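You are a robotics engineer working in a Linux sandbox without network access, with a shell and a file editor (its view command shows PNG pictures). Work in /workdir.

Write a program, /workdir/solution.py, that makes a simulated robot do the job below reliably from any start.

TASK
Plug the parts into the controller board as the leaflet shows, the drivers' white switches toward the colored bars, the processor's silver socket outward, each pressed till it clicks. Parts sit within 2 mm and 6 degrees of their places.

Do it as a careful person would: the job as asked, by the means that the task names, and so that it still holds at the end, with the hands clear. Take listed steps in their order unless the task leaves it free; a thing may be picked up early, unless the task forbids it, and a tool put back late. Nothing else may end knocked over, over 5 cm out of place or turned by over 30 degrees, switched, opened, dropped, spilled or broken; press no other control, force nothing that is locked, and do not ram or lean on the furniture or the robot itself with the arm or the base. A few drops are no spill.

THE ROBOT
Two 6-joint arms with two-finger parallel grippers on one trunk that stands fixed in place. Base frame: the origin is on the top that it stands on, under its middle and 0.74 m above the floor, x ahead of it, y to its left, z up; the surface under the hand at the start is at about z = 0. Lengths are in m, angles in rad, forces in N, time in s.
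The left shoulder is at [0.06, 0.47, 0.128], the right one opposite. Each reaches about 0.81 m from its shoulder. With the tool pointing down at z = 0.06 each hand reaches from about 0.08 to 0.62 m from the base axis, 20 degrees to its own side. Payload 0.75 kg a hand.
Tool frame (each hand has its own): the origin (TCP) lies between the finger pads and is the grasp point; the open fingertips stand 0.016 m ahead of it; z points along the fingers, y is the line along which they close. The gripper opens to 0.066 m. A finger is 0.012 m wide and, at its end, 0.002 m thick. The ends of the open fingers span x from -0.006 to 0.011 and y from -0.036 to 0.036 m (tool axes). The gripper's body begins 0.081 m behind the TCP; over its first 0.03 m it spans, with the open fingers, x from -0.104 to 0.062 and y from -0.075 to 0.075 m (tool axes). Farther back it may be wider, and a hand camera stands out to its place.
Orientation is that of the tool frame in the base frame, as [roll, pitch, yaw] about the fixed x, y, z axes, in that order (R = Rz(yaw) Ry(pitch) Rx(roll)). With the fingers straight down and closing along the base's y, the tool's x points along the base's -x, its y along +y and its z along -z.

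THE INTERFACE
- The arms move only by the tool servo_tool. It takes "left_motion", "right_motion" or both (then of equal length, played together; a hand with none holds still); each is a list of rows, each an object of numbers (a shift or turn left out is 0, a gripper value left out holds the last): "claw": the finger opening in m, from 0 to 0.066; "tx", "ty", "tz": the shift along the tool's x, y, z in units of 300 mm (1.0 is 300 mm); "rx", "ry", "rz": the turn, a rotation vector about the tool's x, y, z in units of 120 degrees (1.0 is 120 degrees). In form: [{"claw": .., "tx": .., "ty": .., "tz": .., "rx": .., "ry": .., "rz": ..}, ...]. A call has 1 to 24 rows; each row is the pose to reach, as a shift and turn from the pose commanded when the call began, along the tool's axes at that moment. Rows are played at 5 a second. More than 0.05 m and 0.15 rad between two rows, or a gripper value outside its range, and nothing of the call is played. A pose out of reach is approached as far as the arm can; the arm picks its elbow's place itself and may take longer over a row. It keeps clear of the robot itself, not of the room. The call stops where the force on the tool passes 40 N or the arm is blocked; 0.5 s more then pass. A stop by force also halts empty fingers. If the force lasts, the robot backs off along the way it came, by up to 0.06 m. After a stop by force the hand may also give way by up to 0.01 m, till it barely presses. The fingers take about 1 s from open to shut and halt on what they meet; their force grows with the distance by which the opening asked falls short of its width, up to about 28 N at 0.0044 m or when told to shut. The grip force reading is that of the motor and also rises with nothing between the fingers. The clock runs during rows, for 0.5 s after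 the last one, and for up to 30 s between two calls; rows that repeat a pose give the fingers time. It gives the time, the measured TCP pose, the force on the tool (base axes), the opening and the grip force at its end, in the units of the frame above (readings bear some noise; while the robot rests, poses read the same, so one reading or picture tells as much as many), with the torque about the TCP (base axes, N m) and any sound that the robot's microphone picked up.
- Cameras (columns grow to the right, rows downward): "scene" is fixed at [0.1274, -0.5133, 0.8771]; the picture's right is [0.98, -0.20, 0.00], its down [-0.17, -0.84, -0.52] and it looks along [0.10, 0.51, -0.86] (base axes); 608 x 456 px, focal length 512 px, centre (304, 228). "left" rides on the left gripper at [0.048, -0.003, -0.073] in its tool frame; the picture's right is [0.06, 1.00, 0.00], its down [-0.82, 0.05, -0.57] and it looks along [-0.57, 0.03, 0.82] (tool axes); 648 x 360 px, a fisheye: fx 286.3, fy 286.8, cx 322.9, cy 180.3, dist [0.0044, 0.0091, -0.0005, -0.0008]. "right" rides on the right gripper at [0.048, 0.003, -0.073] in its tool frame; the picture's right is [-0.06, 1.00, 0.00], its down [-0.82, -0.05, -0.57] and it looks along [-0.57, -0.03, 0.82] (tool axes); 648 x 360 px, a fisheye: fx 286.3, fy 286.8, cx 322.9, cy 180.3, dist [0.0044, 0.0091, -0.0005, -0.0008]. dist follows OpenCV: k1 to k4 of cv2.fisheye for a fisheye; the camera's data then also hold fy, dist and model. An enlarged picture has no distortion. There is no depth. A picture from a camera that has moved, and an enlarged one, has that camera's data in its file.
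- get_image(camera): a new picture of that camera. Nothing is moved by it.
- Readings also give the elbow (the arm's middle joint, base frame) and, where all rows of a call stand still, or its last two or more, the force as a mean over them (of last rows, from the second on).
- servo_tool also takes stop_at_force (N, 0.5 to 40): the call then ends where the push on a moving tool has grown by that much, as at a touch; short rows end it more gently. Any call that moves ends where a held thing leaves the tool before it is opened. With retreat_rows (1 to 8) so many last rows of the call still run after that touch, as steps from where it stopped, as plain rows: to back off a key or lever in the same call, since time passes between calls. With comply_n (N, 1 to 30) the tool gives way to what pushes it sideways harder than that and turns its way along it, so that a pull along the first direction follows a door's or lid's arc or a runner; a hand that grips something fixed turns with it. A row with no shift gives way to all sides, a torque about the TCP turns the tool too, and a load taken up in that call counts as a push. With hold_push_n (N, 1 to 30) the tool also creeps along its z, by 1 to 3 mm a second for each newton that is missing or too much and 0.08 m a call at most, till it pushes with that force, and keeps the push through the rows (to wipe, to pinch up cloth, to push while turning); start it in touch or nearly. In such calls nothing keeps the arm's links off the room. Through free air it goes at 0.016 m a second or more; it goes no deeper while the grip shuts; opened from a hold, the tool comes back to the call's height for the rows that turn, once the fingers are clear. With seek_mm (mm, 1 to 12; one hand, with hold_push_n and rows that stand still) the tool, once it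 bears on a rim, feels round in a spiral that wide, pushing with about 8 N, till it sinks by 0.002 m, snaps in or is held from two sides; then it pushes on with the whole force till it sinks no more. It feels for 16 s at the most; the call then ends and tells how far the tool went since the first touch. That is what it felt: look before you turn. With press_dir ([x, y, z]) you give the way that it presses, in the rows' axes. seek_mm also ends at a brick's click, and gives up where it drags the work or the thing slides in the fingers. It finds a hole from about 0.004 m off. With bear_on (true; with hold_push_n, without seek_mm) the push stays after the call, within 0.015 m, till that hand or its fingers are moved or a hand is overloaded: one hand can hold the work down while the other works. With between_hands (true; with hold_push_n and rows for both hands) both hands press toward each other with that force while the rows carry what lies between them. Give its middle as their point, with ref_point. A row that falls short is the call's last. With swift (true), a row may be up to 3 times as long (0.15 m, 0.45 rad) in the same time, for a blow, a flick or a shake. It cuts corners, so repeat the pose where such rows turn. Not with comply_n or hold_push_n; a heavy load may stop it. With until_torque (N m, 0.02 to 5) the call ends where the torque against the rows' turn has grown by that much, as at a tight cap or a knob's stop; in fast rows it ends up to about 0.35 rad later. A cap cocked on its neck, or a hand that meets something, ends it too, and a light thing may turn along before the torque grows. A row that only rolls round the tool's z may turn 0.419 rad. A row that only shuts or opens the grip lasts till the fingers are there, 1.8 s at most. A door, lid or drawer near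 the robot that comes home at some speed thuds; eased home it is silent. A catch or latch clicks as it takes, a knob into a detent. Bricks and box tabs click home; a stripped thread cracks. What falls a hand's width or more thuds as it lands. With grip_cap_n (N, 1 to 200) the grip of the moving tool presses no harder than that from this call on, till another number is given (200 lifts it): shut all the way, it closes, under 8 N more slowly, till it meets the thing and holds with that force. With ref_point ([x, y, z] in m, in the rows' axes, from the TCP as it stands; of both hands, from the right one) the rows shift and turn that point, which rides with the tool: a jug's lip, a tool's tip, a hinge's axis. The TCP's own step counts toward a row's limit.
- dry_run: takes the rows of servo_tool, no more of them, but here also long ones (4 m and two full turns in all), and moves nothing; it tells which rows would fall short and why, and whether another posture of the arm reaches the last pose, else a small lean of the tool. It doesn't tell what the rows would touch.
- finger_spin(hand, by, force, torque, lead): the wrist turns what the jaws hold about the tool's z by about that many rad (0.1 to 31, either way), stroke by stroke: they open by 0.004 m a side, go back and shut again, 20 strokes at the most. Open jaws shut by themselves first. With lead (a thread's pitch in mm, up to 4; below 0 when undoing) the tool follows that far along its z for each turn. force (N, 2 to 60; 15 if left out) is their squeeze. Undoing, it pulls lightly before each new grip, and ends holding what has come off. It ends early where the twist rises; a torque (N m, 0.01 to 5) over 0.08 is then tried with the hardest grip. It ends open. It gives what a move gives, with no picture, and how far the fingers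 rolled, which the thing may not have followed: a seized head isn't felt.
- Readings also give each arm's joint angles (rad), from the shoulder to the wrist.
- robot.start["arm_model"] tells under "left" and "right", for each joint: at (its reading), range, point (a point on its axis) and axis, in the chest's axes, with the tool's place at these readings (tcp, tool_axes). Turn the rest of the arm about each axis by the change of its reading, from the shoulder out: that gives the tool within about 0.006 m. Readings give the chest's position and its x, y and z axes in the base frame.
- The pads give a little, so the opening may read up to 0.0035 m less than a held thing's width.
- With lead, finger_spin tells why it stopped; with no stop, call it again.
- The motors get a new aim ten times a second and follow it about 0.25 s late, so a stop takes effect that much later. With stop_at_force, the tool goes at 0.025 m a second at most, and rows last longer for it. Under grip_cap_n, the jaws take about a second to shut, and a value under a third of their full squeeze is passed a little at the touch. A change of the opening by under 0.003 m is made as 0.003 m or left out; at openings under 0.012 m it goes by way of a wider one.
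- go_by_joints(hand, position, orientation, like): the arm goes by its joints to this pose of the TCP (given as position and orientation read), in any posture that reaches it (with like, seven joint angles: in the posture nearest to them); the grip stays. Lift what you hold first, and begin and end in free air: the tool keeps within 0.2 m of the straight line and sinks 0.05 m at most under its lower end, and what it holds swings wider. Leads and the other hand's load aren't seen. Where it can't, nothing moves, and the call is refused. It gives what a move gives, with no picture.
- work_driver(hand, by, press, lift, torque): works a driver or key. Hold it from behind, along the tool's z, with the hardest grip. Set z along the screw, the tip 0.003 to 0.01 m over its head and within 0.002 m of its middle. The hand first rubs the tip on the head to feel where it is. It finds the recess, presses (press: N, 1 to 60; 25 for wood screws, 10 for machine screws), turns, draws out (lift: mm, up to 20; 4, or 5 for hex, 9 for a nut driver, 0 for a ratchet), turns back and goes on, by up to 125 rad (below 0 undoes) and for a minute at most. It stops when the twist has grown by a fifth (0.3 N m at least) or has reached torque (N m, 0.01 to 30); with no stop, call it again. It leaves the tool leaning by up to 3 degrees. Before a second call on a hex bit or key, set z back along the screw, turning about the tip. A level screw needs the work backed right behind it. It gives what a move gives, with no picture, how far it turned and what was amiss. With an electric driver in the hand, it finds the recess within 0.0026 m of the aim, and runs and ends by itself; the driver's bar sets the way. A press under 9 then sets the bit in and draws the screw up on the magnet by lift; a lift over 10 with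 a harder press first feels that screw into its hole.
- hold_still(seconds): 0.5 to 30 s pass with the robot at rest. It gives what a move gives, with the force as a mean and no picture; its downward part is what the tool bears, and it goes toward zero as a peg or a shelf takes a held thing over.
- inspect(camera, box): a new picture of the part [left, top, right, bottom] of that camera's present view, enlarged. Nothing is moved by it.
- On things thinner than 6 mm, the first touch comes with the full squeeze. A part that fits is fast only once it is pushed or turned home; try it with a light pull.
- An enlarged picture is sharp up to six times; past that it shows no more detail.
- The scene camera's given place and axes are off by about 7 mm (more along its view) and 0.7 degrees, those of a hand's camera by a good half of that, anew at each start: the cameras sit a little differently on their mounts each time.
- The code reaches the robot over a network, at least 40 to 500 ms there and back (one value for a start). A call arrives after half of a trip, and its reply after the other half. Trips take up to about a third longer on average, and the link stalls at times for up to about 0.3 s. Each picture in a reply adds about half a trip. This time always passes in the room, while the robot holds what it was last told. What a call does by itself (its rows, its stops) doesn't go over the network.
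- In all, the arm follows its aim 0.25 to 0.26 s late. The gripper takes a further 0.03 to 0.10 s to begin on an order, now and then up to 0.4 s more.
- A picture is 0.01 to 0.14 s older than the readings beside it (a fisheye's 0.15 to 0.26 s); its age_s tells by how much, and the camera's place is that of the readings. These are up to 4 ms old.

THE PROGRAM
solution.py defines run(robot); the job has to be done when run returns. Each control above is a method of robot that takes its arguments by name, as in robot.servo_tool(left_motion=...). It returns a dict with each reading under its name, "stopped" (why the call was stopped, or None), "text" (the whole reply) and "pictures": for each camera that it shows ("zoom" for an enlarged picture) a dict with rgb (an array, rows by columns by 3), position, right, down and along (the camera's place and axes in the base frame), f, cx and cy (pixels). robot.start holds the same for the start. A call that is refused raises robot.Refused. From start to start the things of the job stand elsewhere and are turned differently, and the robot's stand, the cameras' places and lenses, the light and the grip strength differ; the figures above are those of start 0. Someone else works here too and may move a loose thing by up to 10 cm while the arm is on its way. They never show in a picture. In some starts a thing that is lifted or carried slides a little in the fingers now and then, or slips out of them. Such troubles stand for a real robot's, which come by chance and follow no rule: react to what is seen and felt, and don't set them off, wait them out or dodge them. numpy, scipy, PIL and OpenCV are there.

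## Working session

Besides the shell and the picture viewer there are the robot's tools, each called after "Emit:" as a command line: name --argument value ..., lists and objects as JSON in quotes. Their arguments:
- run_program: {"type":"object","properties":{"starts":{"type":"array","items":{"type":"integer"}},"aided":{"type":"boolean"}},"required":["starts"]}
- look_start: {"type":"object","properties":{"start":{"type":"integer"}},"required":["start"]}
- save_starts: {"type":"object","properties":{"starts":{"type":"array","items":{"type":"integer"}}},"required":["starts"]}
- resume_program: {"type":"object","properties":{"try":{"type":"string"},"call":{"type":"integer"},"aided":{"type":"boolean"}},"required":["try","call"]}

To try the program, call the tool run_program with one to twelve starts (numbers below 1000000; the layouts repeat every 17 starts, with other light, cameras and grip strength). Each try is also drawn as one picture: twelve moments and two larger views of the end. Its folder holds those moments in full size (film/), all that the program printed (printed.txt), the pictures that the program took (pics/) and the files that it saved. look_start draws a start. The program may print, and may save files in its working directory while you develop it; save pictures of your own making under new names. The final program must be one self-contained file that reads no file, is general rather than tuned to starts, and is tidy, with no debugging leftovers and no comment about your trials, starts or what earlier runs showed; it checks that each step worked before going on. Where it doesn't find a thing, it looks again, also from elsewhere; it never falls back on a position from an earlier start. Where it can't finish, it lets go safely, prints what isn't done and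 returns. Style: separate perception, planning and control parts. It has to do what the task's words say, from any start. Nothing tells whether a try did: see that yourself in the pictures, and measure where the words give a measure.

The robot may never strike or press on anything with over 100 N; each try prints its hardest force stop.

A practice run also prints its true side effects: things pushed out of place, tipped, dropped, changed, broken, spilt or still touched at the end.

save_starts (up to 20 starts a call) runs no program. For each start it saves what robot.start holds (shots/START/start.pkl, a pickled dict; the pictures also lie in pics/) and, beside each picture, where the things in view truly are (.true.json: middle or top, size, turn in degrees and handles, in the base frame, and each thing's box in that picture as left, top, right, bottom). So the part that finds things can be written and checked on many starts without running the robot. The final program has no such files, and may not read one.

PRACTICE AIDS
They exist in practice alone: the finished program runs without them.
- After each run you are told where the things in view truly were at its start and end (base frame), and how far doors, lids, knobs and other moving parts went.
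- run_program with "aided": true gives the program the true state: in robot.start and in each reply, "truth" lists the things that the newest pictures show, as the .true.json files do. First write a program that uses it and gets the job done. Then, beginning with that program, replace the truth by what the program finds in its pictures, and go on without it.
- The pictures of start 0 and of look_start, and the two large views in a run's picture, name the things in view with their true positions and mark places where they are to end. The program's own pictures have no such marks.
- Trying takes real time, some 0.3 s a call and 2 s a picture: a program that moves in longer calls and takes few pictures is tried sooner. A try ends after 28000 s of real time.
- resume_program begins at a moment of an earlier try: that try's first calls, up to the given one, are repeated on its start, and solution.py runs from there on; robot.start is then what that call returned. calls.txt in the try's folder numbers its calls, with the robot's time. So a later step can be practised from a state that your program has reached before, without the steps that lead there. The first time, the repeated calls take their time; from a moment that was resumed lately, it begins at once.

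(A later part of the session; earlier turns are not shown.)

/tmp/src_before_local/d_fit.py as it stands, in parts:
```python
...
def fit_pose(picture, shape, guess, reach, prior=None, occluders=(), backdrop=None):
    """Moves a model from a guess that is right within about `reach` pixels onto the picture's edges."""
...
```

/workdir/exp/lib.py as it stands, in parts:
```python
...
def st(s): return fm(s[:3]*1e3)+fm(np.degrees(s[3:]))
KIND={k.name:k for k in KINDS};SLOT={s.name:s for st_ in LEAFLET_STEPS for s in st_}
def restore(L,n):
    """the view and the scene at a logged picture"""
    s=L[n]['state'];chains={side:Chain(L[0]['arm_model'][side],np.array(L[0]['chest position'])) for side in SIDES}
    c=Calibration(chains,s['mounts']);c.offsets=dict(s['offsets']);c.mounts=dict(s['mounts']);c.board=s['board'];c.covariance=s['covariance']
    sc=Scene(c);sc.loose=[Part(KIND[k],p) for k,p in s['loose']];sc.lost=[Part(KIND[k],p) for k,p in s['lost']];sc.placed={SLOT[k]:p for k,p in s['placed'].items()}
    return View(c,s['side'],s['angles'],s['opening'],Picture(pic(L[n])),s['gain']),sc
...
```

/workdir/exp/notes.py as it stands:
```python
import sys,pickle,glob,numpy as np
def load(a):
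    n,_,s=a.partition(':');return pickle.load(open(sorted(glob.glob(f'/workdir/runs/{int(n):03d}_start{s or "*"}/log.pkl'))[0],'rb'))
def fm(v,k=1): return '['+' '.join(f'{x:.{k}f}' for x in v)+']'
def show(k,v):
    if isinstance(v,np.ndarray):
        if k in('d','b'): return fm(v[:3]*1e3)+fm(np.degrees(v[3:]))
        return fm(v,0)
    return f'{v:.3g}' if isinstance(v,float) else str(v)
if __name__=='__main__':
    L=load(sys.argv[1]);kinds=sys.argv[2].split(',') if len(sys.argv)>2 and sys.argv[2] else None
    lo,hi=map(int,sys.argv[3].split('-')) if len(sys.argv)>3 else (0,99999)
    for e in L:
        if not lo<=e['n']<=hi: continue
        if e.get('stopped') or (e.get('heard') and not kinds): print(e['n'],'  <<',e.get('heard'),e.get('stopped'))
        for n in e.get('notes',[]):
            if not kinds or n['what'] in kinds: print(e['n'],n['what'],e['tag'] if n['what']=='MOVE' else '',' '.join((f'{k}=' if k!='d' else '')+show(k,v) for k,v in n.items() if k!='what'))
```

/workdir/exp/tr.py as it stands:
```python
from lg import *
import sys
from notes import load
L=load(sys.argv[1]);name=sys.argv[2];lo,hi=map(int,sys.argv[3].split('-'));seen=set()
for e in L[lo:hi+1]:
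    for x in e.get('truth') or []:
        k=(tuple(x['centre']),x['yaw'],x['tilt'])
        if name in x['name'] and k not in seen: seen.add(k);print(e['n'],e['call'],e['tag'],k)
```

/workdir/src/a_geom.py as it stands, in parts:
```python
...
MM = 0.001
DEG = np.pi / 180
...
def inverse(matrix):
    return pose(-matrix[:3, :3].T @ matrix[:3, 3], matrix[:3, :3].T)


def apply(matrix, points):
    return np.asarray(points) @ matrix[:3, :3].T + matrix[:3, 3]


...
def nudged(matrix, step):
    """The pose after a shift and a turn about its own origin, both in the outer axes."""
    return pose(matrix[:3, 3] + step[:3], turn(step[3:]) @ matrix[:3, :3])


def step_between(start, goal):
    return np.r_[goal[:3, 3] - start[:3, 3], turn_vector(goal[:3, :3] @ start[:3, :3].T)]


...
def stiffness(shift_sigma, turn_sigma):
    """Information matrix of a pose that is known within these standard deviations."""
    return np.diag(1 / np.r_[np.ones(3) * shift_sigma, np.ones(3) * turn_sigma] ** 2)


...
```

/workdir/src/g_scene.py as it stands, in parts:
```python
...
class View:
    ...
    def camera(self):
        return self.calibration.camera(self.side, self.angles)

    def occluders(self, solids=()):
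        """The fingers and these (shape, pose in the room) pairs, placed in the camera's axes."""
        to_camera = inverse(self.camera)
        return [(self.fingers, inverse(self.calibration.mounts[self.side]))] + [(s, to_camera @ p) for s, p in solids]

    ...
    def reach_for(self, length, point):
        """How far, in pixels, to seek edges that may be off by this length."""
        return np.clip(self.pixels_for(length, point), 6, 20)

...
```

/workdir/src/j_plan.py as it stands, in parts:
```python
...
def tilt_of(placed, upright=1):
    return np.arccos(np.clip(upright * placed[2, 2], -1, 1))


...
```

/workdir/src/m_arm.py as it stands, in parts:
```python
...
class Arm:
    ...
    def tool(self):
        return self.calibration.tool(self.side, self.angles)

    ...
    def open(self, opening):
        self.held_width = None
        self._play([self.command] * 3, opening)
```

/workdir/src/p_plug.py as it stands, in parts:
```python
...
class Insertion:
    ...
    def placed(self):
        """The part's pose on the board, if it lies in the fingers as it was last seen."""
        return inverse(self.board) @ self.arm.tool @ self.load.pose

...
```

```bash
cd /workdir/exp; cat > y1.py <<'E'
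from lib import *
from notes import load
import glob,pickle,sys
rows=[]
for run in sys.argv[1].split(','):
  for f in sorted(glob.glob(f'/workdir/runs/{run}_start*/log.pkl')):
    L=pickle.load(open(f,'rb'));cur=None
    for e in L:
        for n in e.get('notes',[]):
            if n['what']=='MOVE':
                cur=None
                if 'fuse' in n['kind'] and e is not None:
                    cur=dict(f=f.split('/')[3],n=e['n'],kind=n['kind'],tilt=n['tilt'],w=n['w'],held=[],dabs=0,push=0,click=False,press=0,ang=None,table=False);rows.append(cur)
            elif cur:
                if n['what']=='held':
                    cur['held'].append((n['sup'],np.degrees(n['d'][4])))
                    if cur['ang'] is None and 'load' in e:
                        p=inverse(e['state']['mounts'][e['state']['side']])@e['load'][1];s=inverse(p)[:3,3]-np.array([0,0,0.018]);cur['ang']=np.degrees(np.arccos(s[2]/np.linalg.norm(s)))
                if n['what']=='dab': cur['dabs']+=1
                if n['what']=='push': cur['push']+=1;cur['click']|=bool(n['click'])
                if n['what']=='press': cur['press']+=1
                if n['what']=='setdown': cur['table']=True
rows=[r for r in rows if r['ang'] is not None and not r['table']]
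for r in sorted(rows,key=lambda r:r['ang']): print(r['f'][:3],r['f'][9:],r['n'],r['kind'][:3],f"t{r['tilt']:.0f} a{r['ang']:.0f}",'d',r['dabs'],'p',r['push'],'C' if r['click'] else '-',r['press'] or '',' '.join(f'{s*100:.0f}/{a:.0f}' for s,a in r['held'][:7]))
E
python y1.py 025,028,030
```

```text
028 430 481 yel t40 a13 d 6 p 2 C  89/0 89/-0
025 310 395 red t40 a13 d 1 p 2 C  77/1 74/-0
030 442 530 yel t40 a14 d 1 p 2 C  73/1 73/-0
025 307 475 yel t40 a14 d 1 p 2 C  86/1 89/-0
025 318 454 yel t40 a14 d 2 p 2 C  78/1 78/-0
030 442 490 red t40 a14 d 1 p 2 C  74/1 76/-0
028 416 475 red t40 a14 d 2 p 2 C  84/1 84/-0
030 311 459 red t40 a15 d 3 p 2 C  81/1 80/-0
025 312 409 yel t40 a15 d 1 p 2 C  76/1 73/-0
028 311 683 red t40 a15 d 2 p 2 C  77/1 83/-0
025 311 715 red t40 a15 d 7 p 2 C  80/1 82/-0
030 311 502 yel t40 a15 d 2 p 2 C  81/0 78/-0
028 311 725 yel t40 a15 d 6 p 3 C  84/1 87/15 80/-10 78/-5 82/-1
028 408 464 red t40 a15 d 8 p 2 C  79/1 81/-0 81/1 85/4 88/0
030 417 491 yel t40 a15 d 8 p 5 - 5 86/1 89/9 92/-3 85/-2 85/7 81/-0 77/-0
030 417 590 yel t40 a15 d 5 p 2 C  77/-8 86/-0
028 417 445 yel t40 a15 d 7 p 4 C  83/1 90/9 86/-4 83/12 88/1 86/-8 88/-1
030 444 422 yel t40 a15 d 2 p 2 C  70/1 72/0
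025 312 433 red t40 a15 d 1 p 2 C  86/1 85/-0
025 311 765 yel t40 a15 d 5 p 2 C  78/0 78/-0
028 411 840 yel t40 a16 d 1 p 2 C  83/1 82/-0
025 322 414 red t40 a16 d 4 p 2 C  80/1 78/0
025 322 461 yel t40 a16 d 1 p 2 C  78/1 78/0
030 411 412 yel t40 a16 d 2 p 2 C  79/1 80/-0
030 446 545 red t40 a16 d 1 p 2 C  79/1 78/-0
030 447 448 red t40 a16 d 4 p 2 C  79/1 80/-0
030 441 421 red t40 a16 d 2 p 2 C  80/1 77/-0
025 319 391 red t40 a16 d 2 p 3 C  85/10 83/10
025 319 435 yel t40 a16 d 3 p 2 C  85/1 86/-0
025 313 410 red t40 a16 d 5 p 4 C  81/1 88/12 87/-2 83/-4 82/7 79/3 77/-6
025 313 473 yel t40 a16 d 1 p 2 C  74/0 73/-0
030 447 492 yel t40 a16 d 5 p 2 C  81/0 83/0
030 441 458 yel t40 a16 d 4 p 2 C  76/0 75/-0
025 310 354 yel t40 a16 d 1 p 2 C  82/1 79/-0
025 321 416 red t40 a17 d 2 p 2 C  76/1 73/-1
025 320 430 red t40 a17 d 2 p 2 C  82/1 82/0
030 445 408 yel t40 a17 d 2 p 2 C  68/0 73/1
025 308 462 yel t40 a18 d 3 p 2 C  68/1 70/0
030 446 496 yel t40 a18 d 6 p 2 C  82/1 77/-0
028 409 490 yel t40 a18 d 4 p 2 C  76/1 74/-1
030 440 486 red t40 a19 d 6 p 2 C  78/1 75/0
025 318 431 red t40 a19 d 1 p 2 C  82/1 81/-0
028 432 452 yel t40 a19 d 2 p 2 C  69/1 79/0
028 432 411 red t40 a20 d 2 p 2 C  79/1 79/0
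030 445 431 red t50 a23 d 2 p 2 C  87/1 83/-0
028 430 436 red t50 a23 d 3 p 2 C  91/1 88/-0
030 411 437 red t50 a24 d 1 p 2 C  88/1 87/-0
028 411 862 red t50 a24 d 4 p 2 C  90/1 88/0
025 307 433 red t50 a25 d 4 p 2 C  88/1 89/0
028 416 433 yel t50 a25 d 3 p 2 C  89/1 89/-0
030 444 400 red t50 a25 d 2 p 2 C  86/1 86/0
025 317 488 red t50 a25 d 2 p 2 C  81/1 77/0
030 443 584 yel t50 a25 d 2 p 2 C  76/1 78/-0
030 443 467 red t50 a25 d 2 p 2 C  85/1 84/0
025 317 439 yel t50 a26 d 7 p 1 C  87/1 85/0
030 417 619 red t50 a26 d 2 p 2 C  88/1 88/0
028 417 493 red t50 a26 d 1 p 2 C  87/1 87/-0
028 408 522 yel t50 a26 d 1 p 2 C  68/-0 69/-0
025 308 434 red t50 a27 d 5 p 1 C  79/1 82/0
025 321 377 yel t50 a27 d 2 p 2 C  74/1 71/-1
025 320 388 yel t50 a27 d 2 p 2 C  87/1 87/0
028 409 451 red t50 a29 d 1 p 2 C  83/1 84/-0
030 440 447 yel t50 a29 d 1 p 2 C  77/1 74/-1
028 401 430 red t50 a29 d 8 p 3 C  77/1 80/28 79/-34 81/0 77/2
030 401 429 red t50 a29 d 4 p 2 C  77/1 73/-0
028 401 408 yel t50 a29 d 2 p 2 C  75/-1 74/-1
028 10 395 yel t50 a29 d 2 p 2 C  80/1 82/-0
028 10 418 red t50 a29 d 2 p 2 C  90/1 89/-0
030 401 405 yel t50 a29 d 3 p 2 C  73/-0 74/-0
```

```bash
cd /workdir/exp; cat > y2.py <<'E'
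from lib import *
from notes import load
import glob,pickle,sys
out=[]
for run in sys.argv[1].split(','):
  for f in sorted(glob.glob(f'/workdir/runs/{run}_start*/log.pkl')):
    L=pickle.load(open(f,'rb'));touched=False
    for e in L:
        for n in e.get('notes',[]):
            if n['what']=='MOVE': touched=False
            if n['what'] in('dab','push'): touched=True
            if n['what']=='held' and 'load' in e and (np.linalg.norm(n['d'][3:])>4*DEG or np.linalg.norm(n['d'][:3])>1.8*MM):
                name,lp,gt,gw,sup=e['load'];kind=KIND[name];view,sc=restore(L,e['n']);c=sc.calibration;side=e['state']['side']
                tc=inverse(c.mounts[side]);placed=c.tool(side,view.angles)@lp;reach=view.reach_for(1.5*MM,placed[:3,3])
                f0=fit_pose(view.picture,kind.shape,tc@lp,reach,stiffness(np.array([3,3,0.4])*MM,0.1),view.occluders())
                est=c.tool(side,view.angles)@nudged(lp,n['d']);e0=view.camera@f0.pose
                mid=apply(est,kind.shape.middle);tr=None
                for k in range(e['n'],0,-1):
                    cand=[x for x in L[k].get('truth') or [] if name.split()[0] in x['name'] and name.split()[-1] in x['name']]
                    if cand:
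                        tr=min(cand,key=lambda x:np.linalg.norm(np.array(x['centre'])-mid));break
                print(f.split('/')[3][:3],f.split('/')[3][9:],e['n'],name[:6],'T' if touched else ' ',f"prev {sup:.2f} first {f0.support:.2f}/{f0.count} {st(step_between(lp,c.mounts[side]@f0.pose))} chosen {n['sup']:.2f} {st(n['d'])} tilt was {tilt_of(placed)/DEG:.0f} first {tilt_of(e0)/DEG:.0f} chosen {tilt_of(est)/DEG:.0f} true {tr['tilt']}")
E
python y2.py 025,028,030 | cut -c1-230
```

```text
025 307 417 proces T prev 0.82 first 0.63/341 [-1.7 -0.1 -1.5][1.0 -4.0 -0.2] chosen 0.81 [-2.1 -0.0 -2.8][0.3 -6.8 -0.1] tilt was 1 first 4 chosen 6 true 6
025 308 155 termin   prev 0.72 first 0.73/208 [0.3 1.6 -0.1][-3.8 -0.5 -2.4] chosen 0.73 [0.3 1.6 -0.1][-3.8 -0.5 -2.4] tilt was 1 first 5 chosen 5 true 1
025 308 159 termin   prev 0.73 first 0.84/168 [0.3 -2.0 -0.3][4.8 0.5 2.7] chosen 0.84 [0.3 -2.0 -0.3][4.8 0.5 2.7] tilt was 0 first 6 chosen 6 true 5
025 308 163 termin T prev 0.84 first 0.75/166 [0.5 2.8 0.2][-6.1 1.3 -3.7] chosen 0.79 [-0.5 -3.7 0.2][9.0 -0.9 3.5] tilt was 1 first 6 chosen 11 true 0
025 308 165 termin T prev 0.79 first 0.76/208 [0.2 2.5 -0.0][-5.9 0.5 -2.3] chosen 0.76 [0.2 2.5 -0.0][-5.9 0.5 -2.3] tilt was 10 first 4 chosen 4 true 1
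025 308 176 termin T prev 0.75 first 0.73/215 [-0.0 1.7 -0.1][-4.1 -0.3 -1.7] chosen 0.73 [-0.0 1.7 -0.1][-4.1 -0.3 -1.7] tilt was 0 first 4 chosen 4 true 3
025 308 418 proces T prev 0.84 first 0.57/390 [-1.9 -0.0 -1.7][1.5 -4.4 -0.2] chosen 0.80 [-2.4 -0.1 -3.4][1.1 -7.9 0.1] tilt was 0 first 4 chosen 8 true 8
025 310 166 termin   prev 0.84 first 0.83/218 [0.4 1.7 0.1][-4.1 1.2 -1.9] chosen 0.83 [0.4 1.7 0.1][-4.1 1.2 -1.9] tilt was 1 first 5 chosen 5 true 3
025 310 337 proces T prev 0.83 first 0.52/375 [-1.0 -0.0 -0.8][1.0 -2.3 -0.4] chosen 0.79 [-2.0 -0.2 -3.1][1.3 -6.9 0.2] tilt was 1 first 2 chosen 6 true 7
025 310 390 red fu   prev 0.72 first 0.79/247 [-0.2 -0.2 -1.7][0.5 -3.8 1.6] chosen 0.79 [-0.2 -0.2 -1.7][0.5 -3.8 1.6] tilt was 88 first 92 chosen 92 true 91
025 311 306 blue d   prev 0.72 first 0.36/918 [-0.2 -0.8 0.9][2.0 0.8 0.5] chosen 0.37 [0.5 -0.3 1.8][1.0 4.7 0.2] tilt was 0 first 2 chosen 5 true 0
025 311 310 blue d   prev 0.72 first 0.39/880 [-0.0 -0.5 0.7][1.1 1.3 0.6] chosen 0.45 [-7.1 -1.8 6.9][4.1 -19.8 0.2] tilt was 0 first 2 chosen 20 true 0
025 311 368 blue d   prev 0.72 first 0.73/788 [-0.1 1.8 -0.2][-0.5 0.7 -0.2] chosen 0.73 [-0.1 1.8 -0.2][-0.5 0.7 -0.2] tilt was 0 first 1 chosen 1 true 0
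025 311 526 gold d   prev 0.72 first 0.61/839 [0.7 0.1 -2.1][-0.5 -0.9 -0.1] chosen 0.80 [4.6 0.2 -1.6][-0.9 0.1 -0.2] tilt was 0 first 1 chosen 1 true 1
025 311 538 gold d T prev 0.81 first 0.53/792 [1.5 1.8 -3.3][-3.8 1.9 -1.2] chosen 0.81 [5.9 0.1 -5.7][-0.4 9.8 0.2] tilt was 1 first 4 chosen 9 true 9
025 312 393 proces T prev 0.81 first 0.82/382 [-1.2 0.2 -1.4][-0.6 -3.9 -0.0] chosen 0.82 [-1.2 0.2 -1.4][-0.6 -3.9 -0.0] tilt was 0 first 4 chosen 4 true 4
025 313 378 proces T prev 0.85 first 0.58/375 [-1.6 0.2 -1.0][0.3 -3.7 -0.4] chosen 0.83 [-1.9 0.1 -2.7][0.2 -6.7 -0.3] tilt was 0 first 4 chosen 6 true 7
025 313 425 red fu   prev 0.81 first 0.76/204 [-0.0 0.0 0.1][-0.0 0.0 -0.1] chosen 0.88 [2.7 0.7 3.2][-1.8 11.7 -0.5] tilt was 0 first 0 chosen 12 true 0
025 313 432 red fu T prev 0.87 first 0.83/111 [-1.0 -0.5 -0.9][1.3 -3.8 0.4] chosen 0.83 [-1.0 -0.5 -0.9][1.3 -3.8 0.4] tilt was 2 first 6 chosen 6 true 12
025 313 436 red fu T prev 0.83 first 0.77/202 [-1.4 -0.5 -1.4][1.5 -5.9 0.5] chosen 0.82 [1.9 0.2 1.6][-0.6 7.3 -0.2] tilt was 1 first 6 chosen 8 true 6
025 313 443 red fu T prev 0.82 first 0.74/110 [1.5 0.3 0.7][-0.7 4.6 -0.9] chosen 0.79 [1.2 1.3 0.3][-3.4 3.4 -2.1] tilt was 1 first 4 chosen 4 true 14
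025 313 445 red fu T prev 0.79 first 0.77/111 [-1.9 -1.1 -1.2][2.9 -6.2 1.6] chosen 0.77 [-1.9 -1.1 -1.2][2.9 -6.2 1.6] tilt was 6 first 3 chosen 3 true 13
025 317 129 termin   prev 0.80 first 0.82/224 [0.4 0.2 2.3][-0.5 0.2 0.1] chosen 0.82 [0.4 0.2 2.3][-0.5 0.2 0.1] tilt was 0 first 0 chosen 0 true 0
025 317 237 blue d   prev 0.72 first 0.73/932 [-0.1 0.0 2.6][0.1 -0.7 -0.2] chosen 0.73 [-0.1 0.0 2.6][0.1 -0.7 -0.2] tilt was 1 first 0 chosen 0 true 0
025 317 526 relay   prev 0.72 first 0.76/278 [0.3 0.1 3.0][-0.4 1.5 -0.5] chosen 0.76 [0.3 0.1 3.0][-0.4 1.5 -0.5] tilt was 0 first 2 chosen 2 true 1
025 318 97 termin   prev 0.72 first 0.67/244 [0.7 2.5 1.6][-5.4 1.6 -2.5] chosen 0.85 [-1.1 -0.0 2.4][0.1 -2.0 -0.2] tilt was 1 first 7 chosen 2 true 1
025 318 340 gold d   prev 0.72 first 0.74/834 [-0.1 -0.0 2.3][0.2 -1.7 -0.1] chosen 0.74 [-0.1 -0.0 2.3][0.2 -1.7 -0.1] tilt was 1 first 2 chosen 2 true 1
025 318 416 proces T prev 0.80 first 0.52/346 [-1.2 -0.1 -0.7][0.3 -2.4 -0.0] chosen 0.81 [-2.1 -0.0 -3.1][0.0 -7.1 0.1] tilt was 1 first 2 chosen 7 true 7
025 319 284 gold d   prev 0.72 first 0.88/865 [0.9 0.1 -1.6][-0.0 -1.1 -0.0] chosen 0.88 [0.9 0.1 -1.6][-0.0 -1.1 -0.0] tilt was 0 first 1 chosen 1 true 0
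025 319 376 proces T prev 0.79 first 0.56/361 [-1.3 -0.3 -0.4][1.1 -2.3 0.2] chosen 0.79 [-1.6 -0.3 -2.0][1.0 -5.3 0.4] tilt was 1 first 2 chosen 5 true 5
025 319 403 red fu   prev 0.72 first 0.64/203 [0.6 -0.7 0.4][2.8 5.4 0.8] chosen 0.85 [1.2 0.4 2.8][-0.2 10.1 -0.8] tilt was 0 first 6 chosen 10 true 21
025 319 407 red fu   prev 0.85 first 0.75/105 [-0.2 -0.0 0.3][0.2 -0.1 -0.1] chosen 0.83 [2.4 0.2 2.0][-0.3 9.7 -0.6] tilt was 0 first 0 chosen 9 true 11
025 319 429 yellow   prev 0.72 first 0.41/259 [1.1 -1.0 1.1][0.4 1.7 -5.1] chosen 0.65 [-0.0 -1.4 9.8][-6.0 -30.4 -5.6] tilt was 88 first 90 chosen 58 true 37
025 320 372 proces T prev 0.82 first 0.56/374 [-1.2 -0.3 -1.2][1.2 -2.8 0.3] chosen 0.83 [-1.6 -0.3 -2.8][1.0 -5.8 0.4] tilt was 0 first 3 chosen 6 true 6
025 320 425 red fu   prev 0.72 first 0.87/261 [0.7 -1.0 -0.5][3.6 0.2 -2.7] chosen 0.87 [0.7 -1.0 -0.5][3.6 0.2 -2.7] tilt was 88 first 89 chosen 89 true 87
025 322 148 termin   prev 0.72 first 0.76/223 [0.8 0.0 2.0][-0.1 0.4 -0.2] chosen 0.76 [0.8 0.0 2.0][-0.1 0.4 -0.2] tilt was 0 first 1 chosen 1 true 1
025 322 174 termin   prev 0.72 first 0.64/212 [-0.9 2.3 -0.4][-5.7 -3.1 -2.8] chosen 0.71 [-3.2 -2.7 1.6][6.3 -5.9 2.6] tilt was 0 first 7 chosen 9 true 0
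025 322 187 termin T prev 0.75 first 0.69/210 [0.4 0.0 0.0][-0.1 0.9 0.3] chosen 0.74 [2.1 0.3 -0.9][-0.7 3.7 0.0] tilt was 1 first 1 chosen 2 true 9
025 322 189 termin T prev 0.74 first 0.65/212 [0.3 -1.7 -0.4][4.4 0.3 1.5] chosen 0.76 [1.7 0.8 -0.1][-1.5 4.0 -1.1] tilt was 3 first 5 chosen 7 true 10
025 322 193 termin T prev 0.76 first 0.79/218 [0.1 1.5 -0.1][-3.9 0.0 -1.4] chosen 0.79 [0.1 1.5 -0.1][-3.9 0.0 -1.4] tilt was 0 first 4 chosen 4 true 4
025 322 240 blue d   prev 0.72 first 0.84/950 [0.8 0.1 3.5][-0.0 1.5 -0.2] chosen 0.84 [0.8 0.1 3.5][-0.0 1.5 -0.2] tilt was 0 first 2 chosen 2 true 2
025 322 263 blue d   prev 0.72 first 0.53/906 [3.4 0.0 4.0][0.1 16.0 0.2] chosen 0.84 [1.4 0.0 7.1][0.1 2.5 0.0] tilt was 0 first 16 chosen 3 true 3
025 322 290 gold d   prev 0.72 first 0.86/809 [0.6 -0.0 1.9][0.1 0.5 0.2] chosen 0.86 [0.6 -0.0 1.9][0.1 0.5 0.2] tilt was 0 first 0 chosen 0 true 1
028 10 277 gold d   prev 0.72 first 0.82/836 [-0.4 -0.1 3.4][0.2 -2.3 -0.3] chosen 0.82 [-0.4 -0.1 3.4][0.2 -2.3 -0.3] tilt was 0 first 2 chosen 2 true 3
028 10 320 gold d   prev 0.72 first 0.75/850 [-0.4 -0.1 4.6][-0.2 -1.6 -0.5] chosen 0.75 [-0.4 -0.1 4.6][-0.2 -1.6 -0.5] tilt was 0 first 1 chosen 1 true 2
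028 311 667 proces T prev 0.78 first 0.57/375 [-1.5 -0.0 -1.0][0.3 -3.2 -0.1] chosen 0.81 [-1.9 -0.0 -2.7][-0.0 -6.3 0.1] tilt was 0 first 3 chosen 6 true 7
028 311 741 yellow   prev 0.84 first 0.78/201 [-0.2 0.3 0.2][-0.9 -0.3 -0.4] chosen 0.87 [3.9 0.4 2.7][-1.1 14.8 -0.5] tilt was 1 first 1 chosen 14 true 0
028 311 746 yellow T prev 0.87 first 0.68/214 [1.8 -1.1 1.2][3.0 5.9 1.3] chosen 0.80 [-3.0 -0.2 -0.8][0.5 -9.8 0.4] tilt was 1 first 5 chosen 11 true 16
028 311 748 yellow T prev 0.80 first 0.78/204 [-1.1 -0.2 -1.3][0.9 -4.8 0.0] chosen 0.78 [-1.1 -0.2 -1.3][0.9 -4.8 0.0] tilt was 10 first 15 chosen 15 true 15
028 401 252 blue d   prev 0.72 first 0.36/690 [1.1 0.5 -1.4][-3.5 0.9 2.7] chosen 0.46 [-8.9 3.5 -3.7][-8.4 -12.7 2.5] tilt was 0 first 3 chosen 15 true 19
028 401 256 blue d   prev 0.72 first 0.32/674 [0.5 0.9 0.4][-0.9 0.9 2.2] chosen 0.36 [1.4 1.9 -3.5][-4.8 -0.1 2.0] tilt was 1 first 2 chosen 5 true 20
028 401 389 proces T prev 0.75 first 0.52/377 [-1.7 0.2 -1.0][-0.4 -3.5 -0.1] chosen 0.77 [-2.0 0.2 -2.9][-0.2 -6.7 -0.0] tilt was 0 first 3 chosen 6 true 7
028 401 449 red fu   prev 0.77 first 0.70/222 [0.5 0.0 -0.3][-0.1 1.1 -0.1] chosen 0.80 [7.8 -0.2 5.0][0.5 27.6 0.2] tilt was 0 first 1 chosen 27 true 1
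028 401 461 red fu T prev 0.80 first 0.49/116 [-0.2 -0.6 -0.0][2.7 1.1 -2.0] chosen 0.79 [-9.8 -0.3 -4.5][0.7 -33.7 0.1] tilt was 1 first 1 chosen 34 true 33
028 401 468 red fu T prev 0.81 first 0.76/230 [0.0 -0.0 -0.1][0.9 -0.4 0.5] chosen 0.77 [1.2 0.1 -2.1][0.4 1.7 0.3] tilt was 0 first 1 chosen 2 true 1
028 408 160 termin   prev 0.72 first 0.74/210 [-0.2 1.6 -0.5][-3.7 -1.0 -1.6] chosen 0.74 [-0.2 1.6 -0.5][-3.7 -1.0 -1.6] tilt was 0 first 4 chosen 4 true 0
028 408 164 termin   prev 0.74 first 0.83/170 [0.4 -2.3 0.1][5.7 1.1 2.1] chosen 0.83 [0.4 -2.3 0.1][5.7 1.1 2.1] tilt was 0 first 6 chosen 6 true 5
028 408 490 red fu T prev 0.81 first 0.85/215 [1.0 0.9 0.6][-2.8 3.6 -1.1] chosen 0.85 [1.0 0.9 0.6][-2.8 3.6 -1.1] tilt was 2 first 5 chosen 5 true 5
028 409 435 proces T prev 0.82 first 0.56/366 [-1.6 0.3 -1.3][-0.6 -3.5 0.0] chosen 0.80 [-2.4 0.1 -3.6][-0.1 -7.9 -0.0] tilt was 1 first 3 chosen 7 true 8
028 411 129 termin   prev 0.72 first 0.45/239 [-0.5 -0.4 0.3][0.5 -1.7 -1.0] chosen 0.71 [-4.0 0.5 3.2][-1.5 -7.1 -0.3] tilt was 0 first 2 chosen 7 true 7
028 416 172 termin T prev 0.87 first 0.73/151 [-1.2 2.2 -1.7][-5.2 -4.8 -2.6] chosen 0.88 [-0.1 -1.2 -2.3][3.3 -3.0 1.2] tilt was 1 first 7 chosen 6 true 1
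028 416 174 termin T prev 0.88 first 0.82/155 [0.3 -0.2 -0.0][0.3 0.8 0.3] chosen 0.86 [1.7 -0.7 -0.6][1.7 3.3 1.2] tilt was 5 first 5 chosen 6 true 0
028 416 178 termin T prev 0.86 first 0.87/212 [-0.0 2.2 0.0][-5.1 -0.0 -2.4] chosen 0.87 [-0.0 2.2 0.0][-5.1 -0.0 -2.4] tilt was 0 first 6 chosen 6 true 6
028 416 417 proces T prev 0.82 first 0.57/361 [-2.1 0.1 -1.4][0.4 -4.7 -0.2] chosen 0.84 [-2.3 0.2 -3.2][-0.5 -7.7 -0.1] tilt was 1 first 4 chosen 7 true 8
028 417 373 gold d T prev 0.82 first 0.35/682 [2.5 1.6 1.6][-1.9 7.0 -1.3] chosen 0.57 [2.6 1.0 -4.6][-0.7 -4.5 -0.8] tilt was 1 first 7 chosen 5 true 7
028 417 375 gold d T prev 0.57 first 0.61/744 [0.1 0.2 -0.1][-0.6 0.1 -0.3] chosen 0.87 [4.8 -1.0 -5.7][1.0 12.8 0.5] tilt was 5 first 5 chosen 8 true 8
028 417 429 proces T prev 0.78 first 0.49/356 [-1.2 -0.0 -0.5][1.0 -2.3 -0.7] chosen 0.76 [-2.2 -0.1 -2.9][1.1 -7.2 -0.4] tilt was 0 first 3 chosen 7 true 7
028 417 461 yellow   prev 0.83 first 0.78/220 [-0.2 -0.1 0.2][0.2 -0.3 0.0] chosen 0.90 [2.2 -0.2 2.1][0.5 9.2 0.3] tilt was 0 first 1 chosen 9 true 0
028 417 468 yellow T prev 0.86 first 0.79/155 [2.0 -0.7 1.4][1.6 7.2 1.5] chosen 0.83 [3.4 0.1 2.1][-0.5 12.1 0.2] tilt was 4 first 3 chosen 8 true 10
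028 417 478 yellow T prev 0.88 first 0.86/155 [-2.2 0.5 -1.3][-1.5 -8.2 -0.7] chosen 0.86 [-2.2 0.5 -1.3][-1.5 -8.2 -0.7] tilt was 1 first 9 chosen 9 true 19
028 417 484 yellow T prev 0.88 first 0.87/112 [-1.1 -0.3 -1.0][0.9 -4.1 0.5] chosen 0.87 [-1.1 -0.3 -1.0][0.9 -4.1 0.5] tilt was 0 first 4 chosen 4 true 10
028 430 373 gold d   prev 0.72 first 0.49/742 [-1.5 -0.3 -0.2][-0.3 -4.5 -0.3] chosen 0.76 [0.2 0.2 -2.7][-0.6 0.1 0.1] tilt was 0 first 4 chosen 1 true 1
028 430 385 gold d T prev 0.76 first 0.58/752 [1.0 -0.6 -0.1][0.9 1.7 0.7] chosen 0.84 [3.0 -0.0 -2.2][0.0 7.5 0.4] tilt was 1 first 2 chosen 7 true 7
028 430 419 proces T prev 0.84 first 0.58/376 [-1.3 -0.1 -0.7][1.1 -2.5 -0.3] chosen 0.83 [-1.6 -0.1 -2.3][0.9 -5.4 -0.1] tilt was 0 first 3 chosen 5 true 6
028 432 200 termin   prev 0.72 first 0.40/221 [1.2 -0.4 1.3][2.2 4.6 -0.7] chosen 0.85 [-0.0 -0.1 5.0][0.4 0.2 -0.1] tilt was 0 first 5 chosen 1 true 0
028 432 378 proces T prev 0.83 first 0.73/378 [-1.9 0.2 -2.1][-0.0 -6.0 -0.5] chosen 0.83 [-1.9 0.2 -2.2][-0.2 -6.2 -0.5] tilt was 0 first 6 chosen 6 true 6
030 311 185 termin   prev 0.72 first 0.83/286 [-0.3 1.4 -1.1][-3.5 -3.1 -1.5] chosen 0.83 [-0.3 1.4 -1.1][-3.5 -3.1 -1.5] tilt was 0 first 5 chosen 5 true 0
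030 311 401 gold d T prev 0.79 first 0.30/945 [0.1 -3.3 0.7][6.1 -0.3 5.2] chosen 0.80 [5.6 0.1 -5.3][-0.3 9.3 0.1] tilt was 1 first 8 chosen 8 true 8
030 311 442 proces T prev 0.79 first 0.51/375 [-1.1 -0.2 -0.6][1.1 -2.1 -0.1] chosen 0.81 [-2.2 -0.1 -3.2][0.3 -7.4 0.1] tilt was 0 first 2 chosen 7 true 8
030 401 194 termin   prev 0.76 first 0.79/167 [0.3 -1.7 -0.4][4.4 0.4 1.6] chosen 0.79 [0.3 -1.7 -0.4][4.4 0.4 1.6] tilt was 0 first 5 chosen 5 true 3
030 411 396 proces T prev 0.80 first 0.55/375 [-1.6 -0.1 -0.9][0.8 -3.2 -0.3] chosen 0.78 [-1.9 0.0 -2.5][0.5 -6.1 -0.2] tilt was 0 first 3 chosen 6 true 6
030 417 361 gold d T prev 0.81 first 0.34/639 [0.7 1.8 1.8][-2.5 3.7 -1.3] chosen 0.74 [5.7 0.3 -8.6][-0.5 8.1 -0.4] tilt was 1 first 4 chosen 7 true 7
030 417 407 gold d   prev 0.72 first 0.81/775 [0.8 0.7 1.5][-6.6 2.2 0.2] chosen 0.81 [0.8 0.7 1.5][-6.6 2.2 0.2] tilt was 0 first 7 chosen 7 true 7
030 417 459 proces T prev 0.76 first 0.74/371 [-1.7 -0.1 -1.6][1.0 -5.0 -0.1] chosen 0.74 [-1.7 -0.1 -1.6][1.0 -5.0 -0.1] tilt was 0 first 5 chosen 5 true 5
030 417 507 yellow   prev 0.86 first 0.80/220 [-0.1 -0.1 0.0][0.3 -0.1 0.1] chosen 0.89 [2.4 -0.0 1.8][0.1 9.2 0.2] tilt was 1 first 1 chosen 9 true 0
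030 417 518 yellow T prev 0.85 first 0.74/220 [-1.3 0.1 -0.8][-0.0 -5.1 -0.4] chosen 0.85 [2.0 0.1 1.3][-0.6 7.1 -0.0] tilt was 0 first 5 chosen 7 true 5
030 417 540 yellow T prev 0.76 first 0.73/112 [1.9 -0.1 1.7][0.8 7.7 0.3] chosen 0.73 [1.9 -0.1 1.7][0.8 7.7 0.3] tilt was 1 first 7 chosen 7 true 2
030 417 604 yellow   prev 0.72 first 0.77/214 [-2.5 -0.3 -0.9][4.0 -8.2 -3.2] chosen 0.77 [-2.5 -0.3 -0.9][4.0 -8.2 -3.2] tilt was 0 first 8 chosen 8 true 9
030 440 192 termin   prev 0.85 first 0.87/170 [0.1 2.0 -0.1][-4.7 0.2 -2.3] chosen 0.87 [0.1 2.0 -0.1][-4.7 0.2 -2.3] tilt was 0 first 5 chosen 5 true 4
030 440 349 gold d T prev 0.74 first 0.51/684 [1.1 1.2 -0.6][-0.3 0.8 -0.3] chosen 0.78 [3.9 -0.1 -4.5][0.6 7.4 0.2] tilt was 0 first 0 chosen 7 true 7
030 440 431 proces T prev 0.79 first 0.56/363 [-1.4 0.1 -0.7][0.6 -2.9 -0.6] chosen 0.81 [-1.9 0.1 -2.5][0.4 -6.3 -0.5] tilt was 0 first 3 chosen 6 true 7
030 440 481 red fu   prev 0.72 first 0.53/234 [1.2 -0.3 1.5][-0.8 9.1 1.2] chosen 0.90 [2.0 -0.3 -0.0][0.4 -2.5 1.7] tilt was 89 first 79 chosen 91 true 89
030 442 173 termin   prev 0.72 first 0.19/267 [1.1 -0.4 1.1][0.3 1.3 2.8] chosen 0.93 [-1.0 0.5 2.5][-1.4 -5.6 -1.0] tilt was 0 first 2 chosen 6 true 1
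030 442 320 gold d   prev 0.72 first 0.78/846 [-0.6 -0.1 1.8][0.3 -0.3 0.2] chosen 0.78 [-0.6 -0.1 1.8][0.3 -0.3 0.2] tilt was 0 first 0 chosen 0 true 0
030 442 396 gold d   prev 0.72 first 0.78/747 [1.5 0.0 1.6][0.1 3.4 -0.0] chosen 0.78 [1.5 0.0 1.6][0.1 3.4 -0.0] tilt was 0 first 4 chosen 4 true 3
030 443 292 blue d   prev 0.72 first 0.62/925 [-2.2 0.6 -1.0][-2.3 -10.6 0.2] chosen 0.82 [-2.7 0.7 -0.9][-2.4 -12.5 -0.0] tilt was 0 first 11 chosen 13 true 13
030 443 345 gold d   prev 0.72 first 0.80/827 [-0.4 -0.1 1.9][0.1 -0.4 -0.0] chosen 0.80 [-0.4 -0.1 1.9][0.1 -0.4 -0.0] tilt was 0 first 0 chosen 0 true 0
030 443 451 proces T prev 0.80 first 0.61/381 [-1.6 -0.1 -1.7][1.5 -4.2 -0.6] chosen 0.77 [-2.1 -0.1 -2.9][1.2 -6.9 -0.4] tilt was 0 first 4 chosen 7 true 7
030 444 317 gold d   prev 0.72 first 0.76/862 [-0.7 0.3 2.0][-0.8 -1.1 -0.4] chosen 0.76 [-0.7 0.3 2.0][-0.8 -1.1 -0.4] tilt was 1 first 2 chosen 2 true 2
030 444 383 proces T prev 0.75 first 0.56/367 [-1.8 0.0 -1.1][0.6 -3.9 -0.2] chosen 0.82 [-2.2 0.0 -2.7][0.4 -7.2 -0.1] tilt was 0 first 4 chosen 7 true 7
030 445 391 proces T prev 0.79 first 0.49/361 [-1.7 0.1 -0.3][0.3 -2.8 -0.3] chosen 0.79 [-2.6 0.1 -2.9][0.2 -8.0 -0.2] tilt was 0 first 3 chosen 8 true 8
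030 446 327 gold d   prev 0.72 first 0.56/658 [1.3 -0.5 0.8][1.8 4.5 0.2] chosen 0.73 [-0.9 -0.2 3.2][1.0 -2.3 -0.4] tilt was 1 first 6 chosen 2 true 2
030 446 339 gold d T prev 0.72 first 0.53/660 [1.2 0.9 0.7][-2.6 1.8 -1.2] chosen 0.78 [2.9 0.2 -1.6][-0.6 7.3 -0.4] tilt was 0 first 3 chosen 7 true 7
030 446 427 proces T prev 0.81 first 0.55/361 [-1.9 0.1 -1.1][0.8 -4.3 -0.5] chosen 0.80 [-2.2 0.1 -2.9][0.3 -7.4 -0.3] tilt was 1 first 4 chosen 7 true 7
030 446 479 proces T prev 0.81 first 0.58/374 [-1.7 -0.1 -1.0][0.9 -3.4 -0.2] chosen 0.81 [-2.0 -0.1 -2.7][0.6 -6.4 -0.1] tilt was 0 first 3 chosen 6 true 7
030 447 432 proces T prev 0.82 first 0.82/361 [-1.3 -0.0 -1.5][0.0 -3.9 0.0] chosen 0.82 [-1.3 -0.0 -1.5][0.0 -3.9 0.0] tilt was 0 first 4 chosen 4 true 4
```

```bash
cd /workdir/exp; python notes.py 030:442 MOVE,MISHAP,SEARCH,pick,atgrip,held,drag,setdown 140-200 | cut -c1-170; echo; python notes.py 030:442 MOVE,MISHAP,SEARCH,pick,atgrip,held,drag,setdown 345-400 | cut -c1-170; python tr.py 030:442 "gold" 300-400 | tail -22
```

```text
145 MOVE MOTOR 3 kind=terminal block side=right at=[534 -207 11] w=13.9 tilt=20
149 pick  kind=terminal block sup=0.898 [-1.0 -0.6 -0.4][-0.0 -0.0 0.5]
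154 atgrip  [-0.4 0.1 -2.4][0.1 -0.0 0.1] bias=[-1 -1 -0 -1 -2 1] w=0
154 MISHAP  text=the terminal block was not gripped
157 SEARCH  at=[533 -207 11]
161 MOVE MOTOR 2 kind=terminal block side=right at=[527 -273 11] w=21 tilt=20
163 pick  kind=terminal block sup=0.798 [-0.4 0.2 -1.4][0.4 -0.1 -0.4]
169 atgrip  [1.9 0.3 2.8][0.0 -0.7 0.1] bias=[0 -0 -2 3 -0 -0] w=19.9
173 held  sup=0.93 [-1.0 0.5 2.5][-1.4 -5.6 -1.0]
177 held  sup=0.884 [0.4 -0.6 0.7][1.5 1.8 0.8]
186 MOVE MOTOR 2 kind=terminal block side=left at=[529 -3 11] w=13.9 tilt=30
191 pick  kind=terminal block sup=0.909 [-1.4 -2.4 -0.6][-0.4 -0.1 0.3]
198 atgrip  [-0.1 0.4 -1.1][0.1 -0.2 -0.2] bias=[-0 -2 -3 0 -0 4] w=12.9

345 held  sup=0.83 [0.1 -0.0 -0.2][0.2 0.3 -0.3]
349 setdown  [-0.3 0.6 -0.0][0.1 -0.0 -0.2]
350 SEARCH  at=[120 1 11]
352 MOVE table kind=gold driver side=right at=[120 1 11] w=18.1 tilt=0
357 pick  kind=gold driver sup=0.762 [-0.3 -0.7 1.1][0.6 0.0 0.2]
362 atgrip  [-0.3 0.5 -0.5][0.1 -0.0 -0.0] bias=[-0 1 1 1 0 0] w=16.9
365 held  sup=0.708 [0.4 0.0 0.1][-0.2 -0.3 -0.0]
369 held  sup=0.748 [0.0 0.0 -0.0][-0.1 0.1 0.0]
381 MOVE J5 kind=gold driver side=left at=[516 64 11] w=32 tilt=10
385 pick  kind=gold driver sup=0.753 [1.8 -0.7 0.1][0.0 0.3 0.8]
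393 atgrip  [-0.2 0.2 -0.5][0.1 0.1 0.2] bias=[-2 3 4 1 -4 -1] w=30.9
396 held  sup=0.777 [1.5 0.0 1.6][0.1 3.4 -0.0]
400 setdown  [0.2 0.1 0.1][-0.3 0.1 0.1]
343 servo_tool table ((0.123, 0.002, 0.026), 120.0, 0)
346 servo_tool table ((0.123, 0.001, 0.017), 120.0, 1)
347 servo_tool table ((0.122, 0.0, 0.014), 119.0, 0)
348 servo_tool table ((0.122, 0.0, 0.011), 119.0, 0)
349 servo_tool table ((0.122, -0.001, 0.011), 119.0, 0)
363 servo_tool J5 ((0.316, -0.056, 0.074), -136.0, 0)
364 servo_tool J5 ((0.391, -0.102, 0.046), -90.0, 0)
366 servo_tool J5 ((0.393, -0.103, 0.04), -90.0, 0)
367 servo_tool J5 ((0.393, -0.103, 0.038), -90.0, 0)
368 servo_tool J5 ((0.393, -0.104, 0.034), -90.0, 0)
370 servo_tool J5 ((0.394, -0.103, 0.033), -90.0, 9)
372 servo_tool J5 ((0.394, -0.103, 0.031), -90.0, 9)
373 servo_tool J5 ((0.394, -0.103, 0.03), -90.0, 9)
375 servo_tool J5 ((0.394, -0.103, 0.029), -90.0, 9)
376 servo_tool J5 ((0.394, -0.103, 0.028), -90.0, 8)
377 servo_tool J5 ((0.393, -0.103, 0.026), -90.0, 1)
393 servo_tool table ((0.52, 0.061, 0.011), 157.0, 0)
394 servo_tool table ((0.169, -0.002, 0.052), 60.0, 3)
395 servo_tool table ((0.168, 0.0, 0.026), 60.0, 3)
397 servo_tool table ((0.166, -0.001, 0.02), 60.0, 0)
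398 servo_tool table ((0.167, -0.001, 0.015), 59.0, 1)
399 servo_tool table ((0.167, -0.001, 0.011), 60.0, 0)
```

```bash
cd /workdir/exp; python notes.py 030:443 MOVE,MISHAP,SEARCH,pick,atgrip,held,drag,setdown 490-600 | cut -c1-150; python tr.py 030:443 "yellow" 480-600 | head
```

```text
494 MOVE 10 A kind=yellow fuse side=right at=[119 -107 2] w=18 tilt=1.67
496 pick  kind=yellow fuse sup=0.887 [1.2 1.4 -0.9][0.2 -0.1 0.1]
503 atgrip  [-0.2 0.8 0.2][0.3 -0.1 -0.1] bias=[-0 -1 -4 2 -1 -1] w=17.9
505   << None stopped in row 7 (right hand): the held thing left the tool; the commanded pose is now the measured one
505 MISHAP  text=the yellow fuse slipped out of the fingers
508 SEARCH  at=[107 -63 63]
510 SEARCH  at=[107 -63 63]
512 SEARCH  at=[107 -63 63]
516 SEARCH  at=[648 -496 0]
520 SEARCH  at=[88 400 0]
520 SEARCH  at=[648 512 0]
523 SEARCH  at=[88 -384 0]
523 SEARCH  at=[648 176 0]
525 SEARCH  at=[648 400 0]
528 SEARCH  at=[536 64 0]
530 SEARCH  at=[536 -48 0]
532 SEARCH  at=[536 -160 0]
535 SEARCH  at=[648 -272 0]
537 SEARCH  at=[536 176 0]
540 SEARCH  at=[200 -496 0]
543 SEARCH  at=[200 -48 0]
546 SEARCH  at=[200 -160 0]
548 SEARCH  at=[200 512 0]
552 SEARCH  at=[536 -272 0]
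556 SEARCH  at=[312 -160 0]
558 SEARCH  at=[536 288 0]
561 SEARCH  at=[424 176 0]
563 SEARCH  at=[312 176 0]
565 SEARCH  at=[200 -384 0]
569 MOVE table kind=yellow fuse side=right at=[269 -322 2] w=18 tilt=1.67
571 pick  kind=yellow fuse sup=0.846 [0.6 -1.0 -0.7][0.1 -0.4 -0.1]
576 atgrip  [-0.1 0.3 -0.7][-0.1 0.1 0.2] bias=[-2 -4 -2 2 1 -0] w=16.8
579 held  sup=0.811 [0.0 -0.1 -0.4][0.5 -0.6 -0.1]
583 setdown  [-0.1 0.1 -1.7][-0.0 -0.1 0.2]
584 MOVE table kind=yellow fuse side=right at=[164 0 2] w=18 tilt=50
586 pick  kind=yellow fuse sup=0.937 [0.3 0.4 -0.9][-0.3 -1.0 -0.1]
591 atgrip  [0.7 0.7 -0.3][0.2 -0.1 -0.0] bias=[-2 -0 -2 6 2 -3] w=17.9
594 held  sup=0.759 [0.2 -0.6 0.5][2.6 1.0 -0.0]
598 held  sup=0.783 [-0.2 0.0 0.2][-0.0 -0.3 -0.0]
480 servo_tool 10 A ((0.117, -0.107, 0.002), -142.0, 87)
503 servo_tool table ((0.117, -0.106, 0.003), -142.0, 87)
504 servo_tool table ((0.105, -0.078, 0.067), 111.0, 89)
505 servo_tool table ((0.265, -0.326, 0.002), -66.0, 87)
577 servo_tool table ((0.208, -0.05, 0.072), 39.0, 88)
578 servo_tool table ((0.163, -0.003, 0.019), 59.0, 87)
580 servo_tool table ((0.162, -0.003, 0.01), 60.0, 87)
581 servo_tool table ((0.162, -0.001, 0.007), 60.0, 87)
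582 servo_tool table ((0.162, -0.001, 0.003), 60.0, 87)
583 servo_tool table ((0.162, -0.002, 0.003), 60.0, 87)
```

```bash
cd /workdir/exp; python notes.py 030:442 MOVE,MISHAP,SEARCH,pick,atgrip,setdown 400-440 | cut -c1-170; python tr.py 030:442 "gold" 400-425 | head -8; cat ../src/a_geom.py | sed -n 1,107p
```

```text
400 setdown  [0.2 0.1 0.1][-0.3 0.1 0.1]
401 SEARCH  at=[164 0 11]
404 MOVE table kind=gold driver side=right at=[165 0 11] w=18.1 tilt=0
409 pick  kind=gold driver sup=0.812 [0.1 -0.8 1.0][-0.0 -0.2 -0.4]
415 atgrip  [0.3 -0.2 0.1][0.0 -0.0 -0.3] bias=[4 1 -1 -0 1 3] w=16.9
434 MOVE J4 kind=processor side=right at=[106 -100 12] w=15.9 tilt=10
436 pick  kind=processor sup=0.779 [0.1 0.3 0.7][0.5 0.5 0.1]
400 servo_tool table ((0.393, -0.103, 0.026), -90.0, 1)
400 servo_tool table ((0.393, -0.145, 0.026), -90.0, 1)
400 servo_tool table ((0.167, -0.001, 0.011), 60.0, 0)
416 servo_tool J4 ((0.28, -0.02, 0.076), 167.0, 0)
417 servo_tool J4 ((0.392, -0.058, 0.046), -90.0, 0)
418 servo_tool J4 ((0.392, -0.059, 0.046), -90.0, 0)
419 inspect J4 ((0.391, -0.059, 0.046), -90.0, 0)
420 servo_tool J4 ((0.391, -0.059, 0.039), -90.0, 0)
import contextlib
import itertools
import re
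from dataclasses import dataclass, replace
from functools import lru_cache

import cv2
import numpy as np
from scipy.optimize import linprog
from scipy.spatial import ConvexHull
from scipy.spatial.transform import Rotation

MM = 0.001
DEG = np.pi / 180
X, Y, Z = np.eye(3)


# ======================================================================================
# Geometry
# ======================================================================================

def turn(axis, angle=1.0):
    return cv2.Rodrigues(np.asarray(axis, float) * angle)[0]


def about_x(angle):
    cos, sin = np.cos(angle), np.sin(angle)
    return np.array([[1, 0, 0], [0, cos, -sin], [0, sin, cos]])


def about_y(angle):
    cos, sin = np.cos(angle), np.sin(angle)
    return np.array([[cos, 0, sin], [0, 1, 0], [-sin, 0, cos]])


def about_z(angle):
    cos, sin = np.cos(angle), np.sin(angle)
    return np.array([[cos, -sin, 0], [sin, cos, 0], [0, 0, 1]])


def turn_vector(rotation):
    return Rotation.from_matrix(rotation).as_rotvec()


def pose(position=(0, 0, 0), rotation=None):
    matrix = np.eye(4)
    matrix[:3, 3] = position
    if rotation is not None:
        matrix[:3, :3] = rotation
    return matrix


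def inverse(matrix):
    return pose(-matrix[:3, :3].T @ matrix[:3, 3], matrix[:3, :3].T)


def apply(matrix, points):
    return np.asarray(points) @ matrix[:3, :3].T + matrix[:3, 3]


def shifted(matrix, shift):
    return pose(matrix[:3, 3] + shift, matrix[:3, :3])


def nudged(matrix, step):
    """The pose after a shift and a turn about its own origin, both in the outer axes."""
    return pose(matrix[:3, 3] + step[:3], turn(step[3:]) @ matrix[:3, :3])


def step_between(start, goal):
    return np.r_[goal[:3, 3] - start[:3, 3], turn_vector(goal[:3, :3] @ start[:3, :3].T)]


def gap(start, goal):
    """Distance and angle between two poses."""
    step = step_between(start, goal)
    return np.linalg.norm(step[:3]), np.linalg.norm(step[3:])


def unit(vectors):
    return vectors / np.maximum(np.linalg.norm(vectors, axis=-1, keepdims=True), 1e-12)


def heading(vector):
    return np.arctan2(vector[1], vector[0])


def outward(*counts):
    """The whole-numbered points within these counts of the origin, the nearest first."""
    return sorted(itertools.product(*(range(-count, count + 1) for count in counts)), key=np.linalg.norm)


def stiffness(shift_sigma, turn_sigma):
    """Information matrix of a pose that is known within these standard deviations."""
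    return np.diag(1 / np.r_[np.ones(3) * shift_sigma, np.ones(3) * turn_sigma] ** 2)


def gap_in_tilt(placed, rest):
    """By how much a thing has to be tipped to get from one way of lying to another."""
    return np.arccos(np.clip(placed[2, :3] @ rest[2, :3], -1, 1))


def levelled(seen, rest):
    """The pose `rest` slid and turned on the table so as to lie nearest to `seen`."""
    relative = seen[:3, :3] @ rest[:3, :3].T
    yaw = np.arctan2(relative[1, 0] - relative[0, 1], relative[0, 0] + relative[1, 1])
    return pose((seen[0, 3], seen[1, 3], rest[2, 3]), turn(Z, yaw) @ rest[:3, :3])
```

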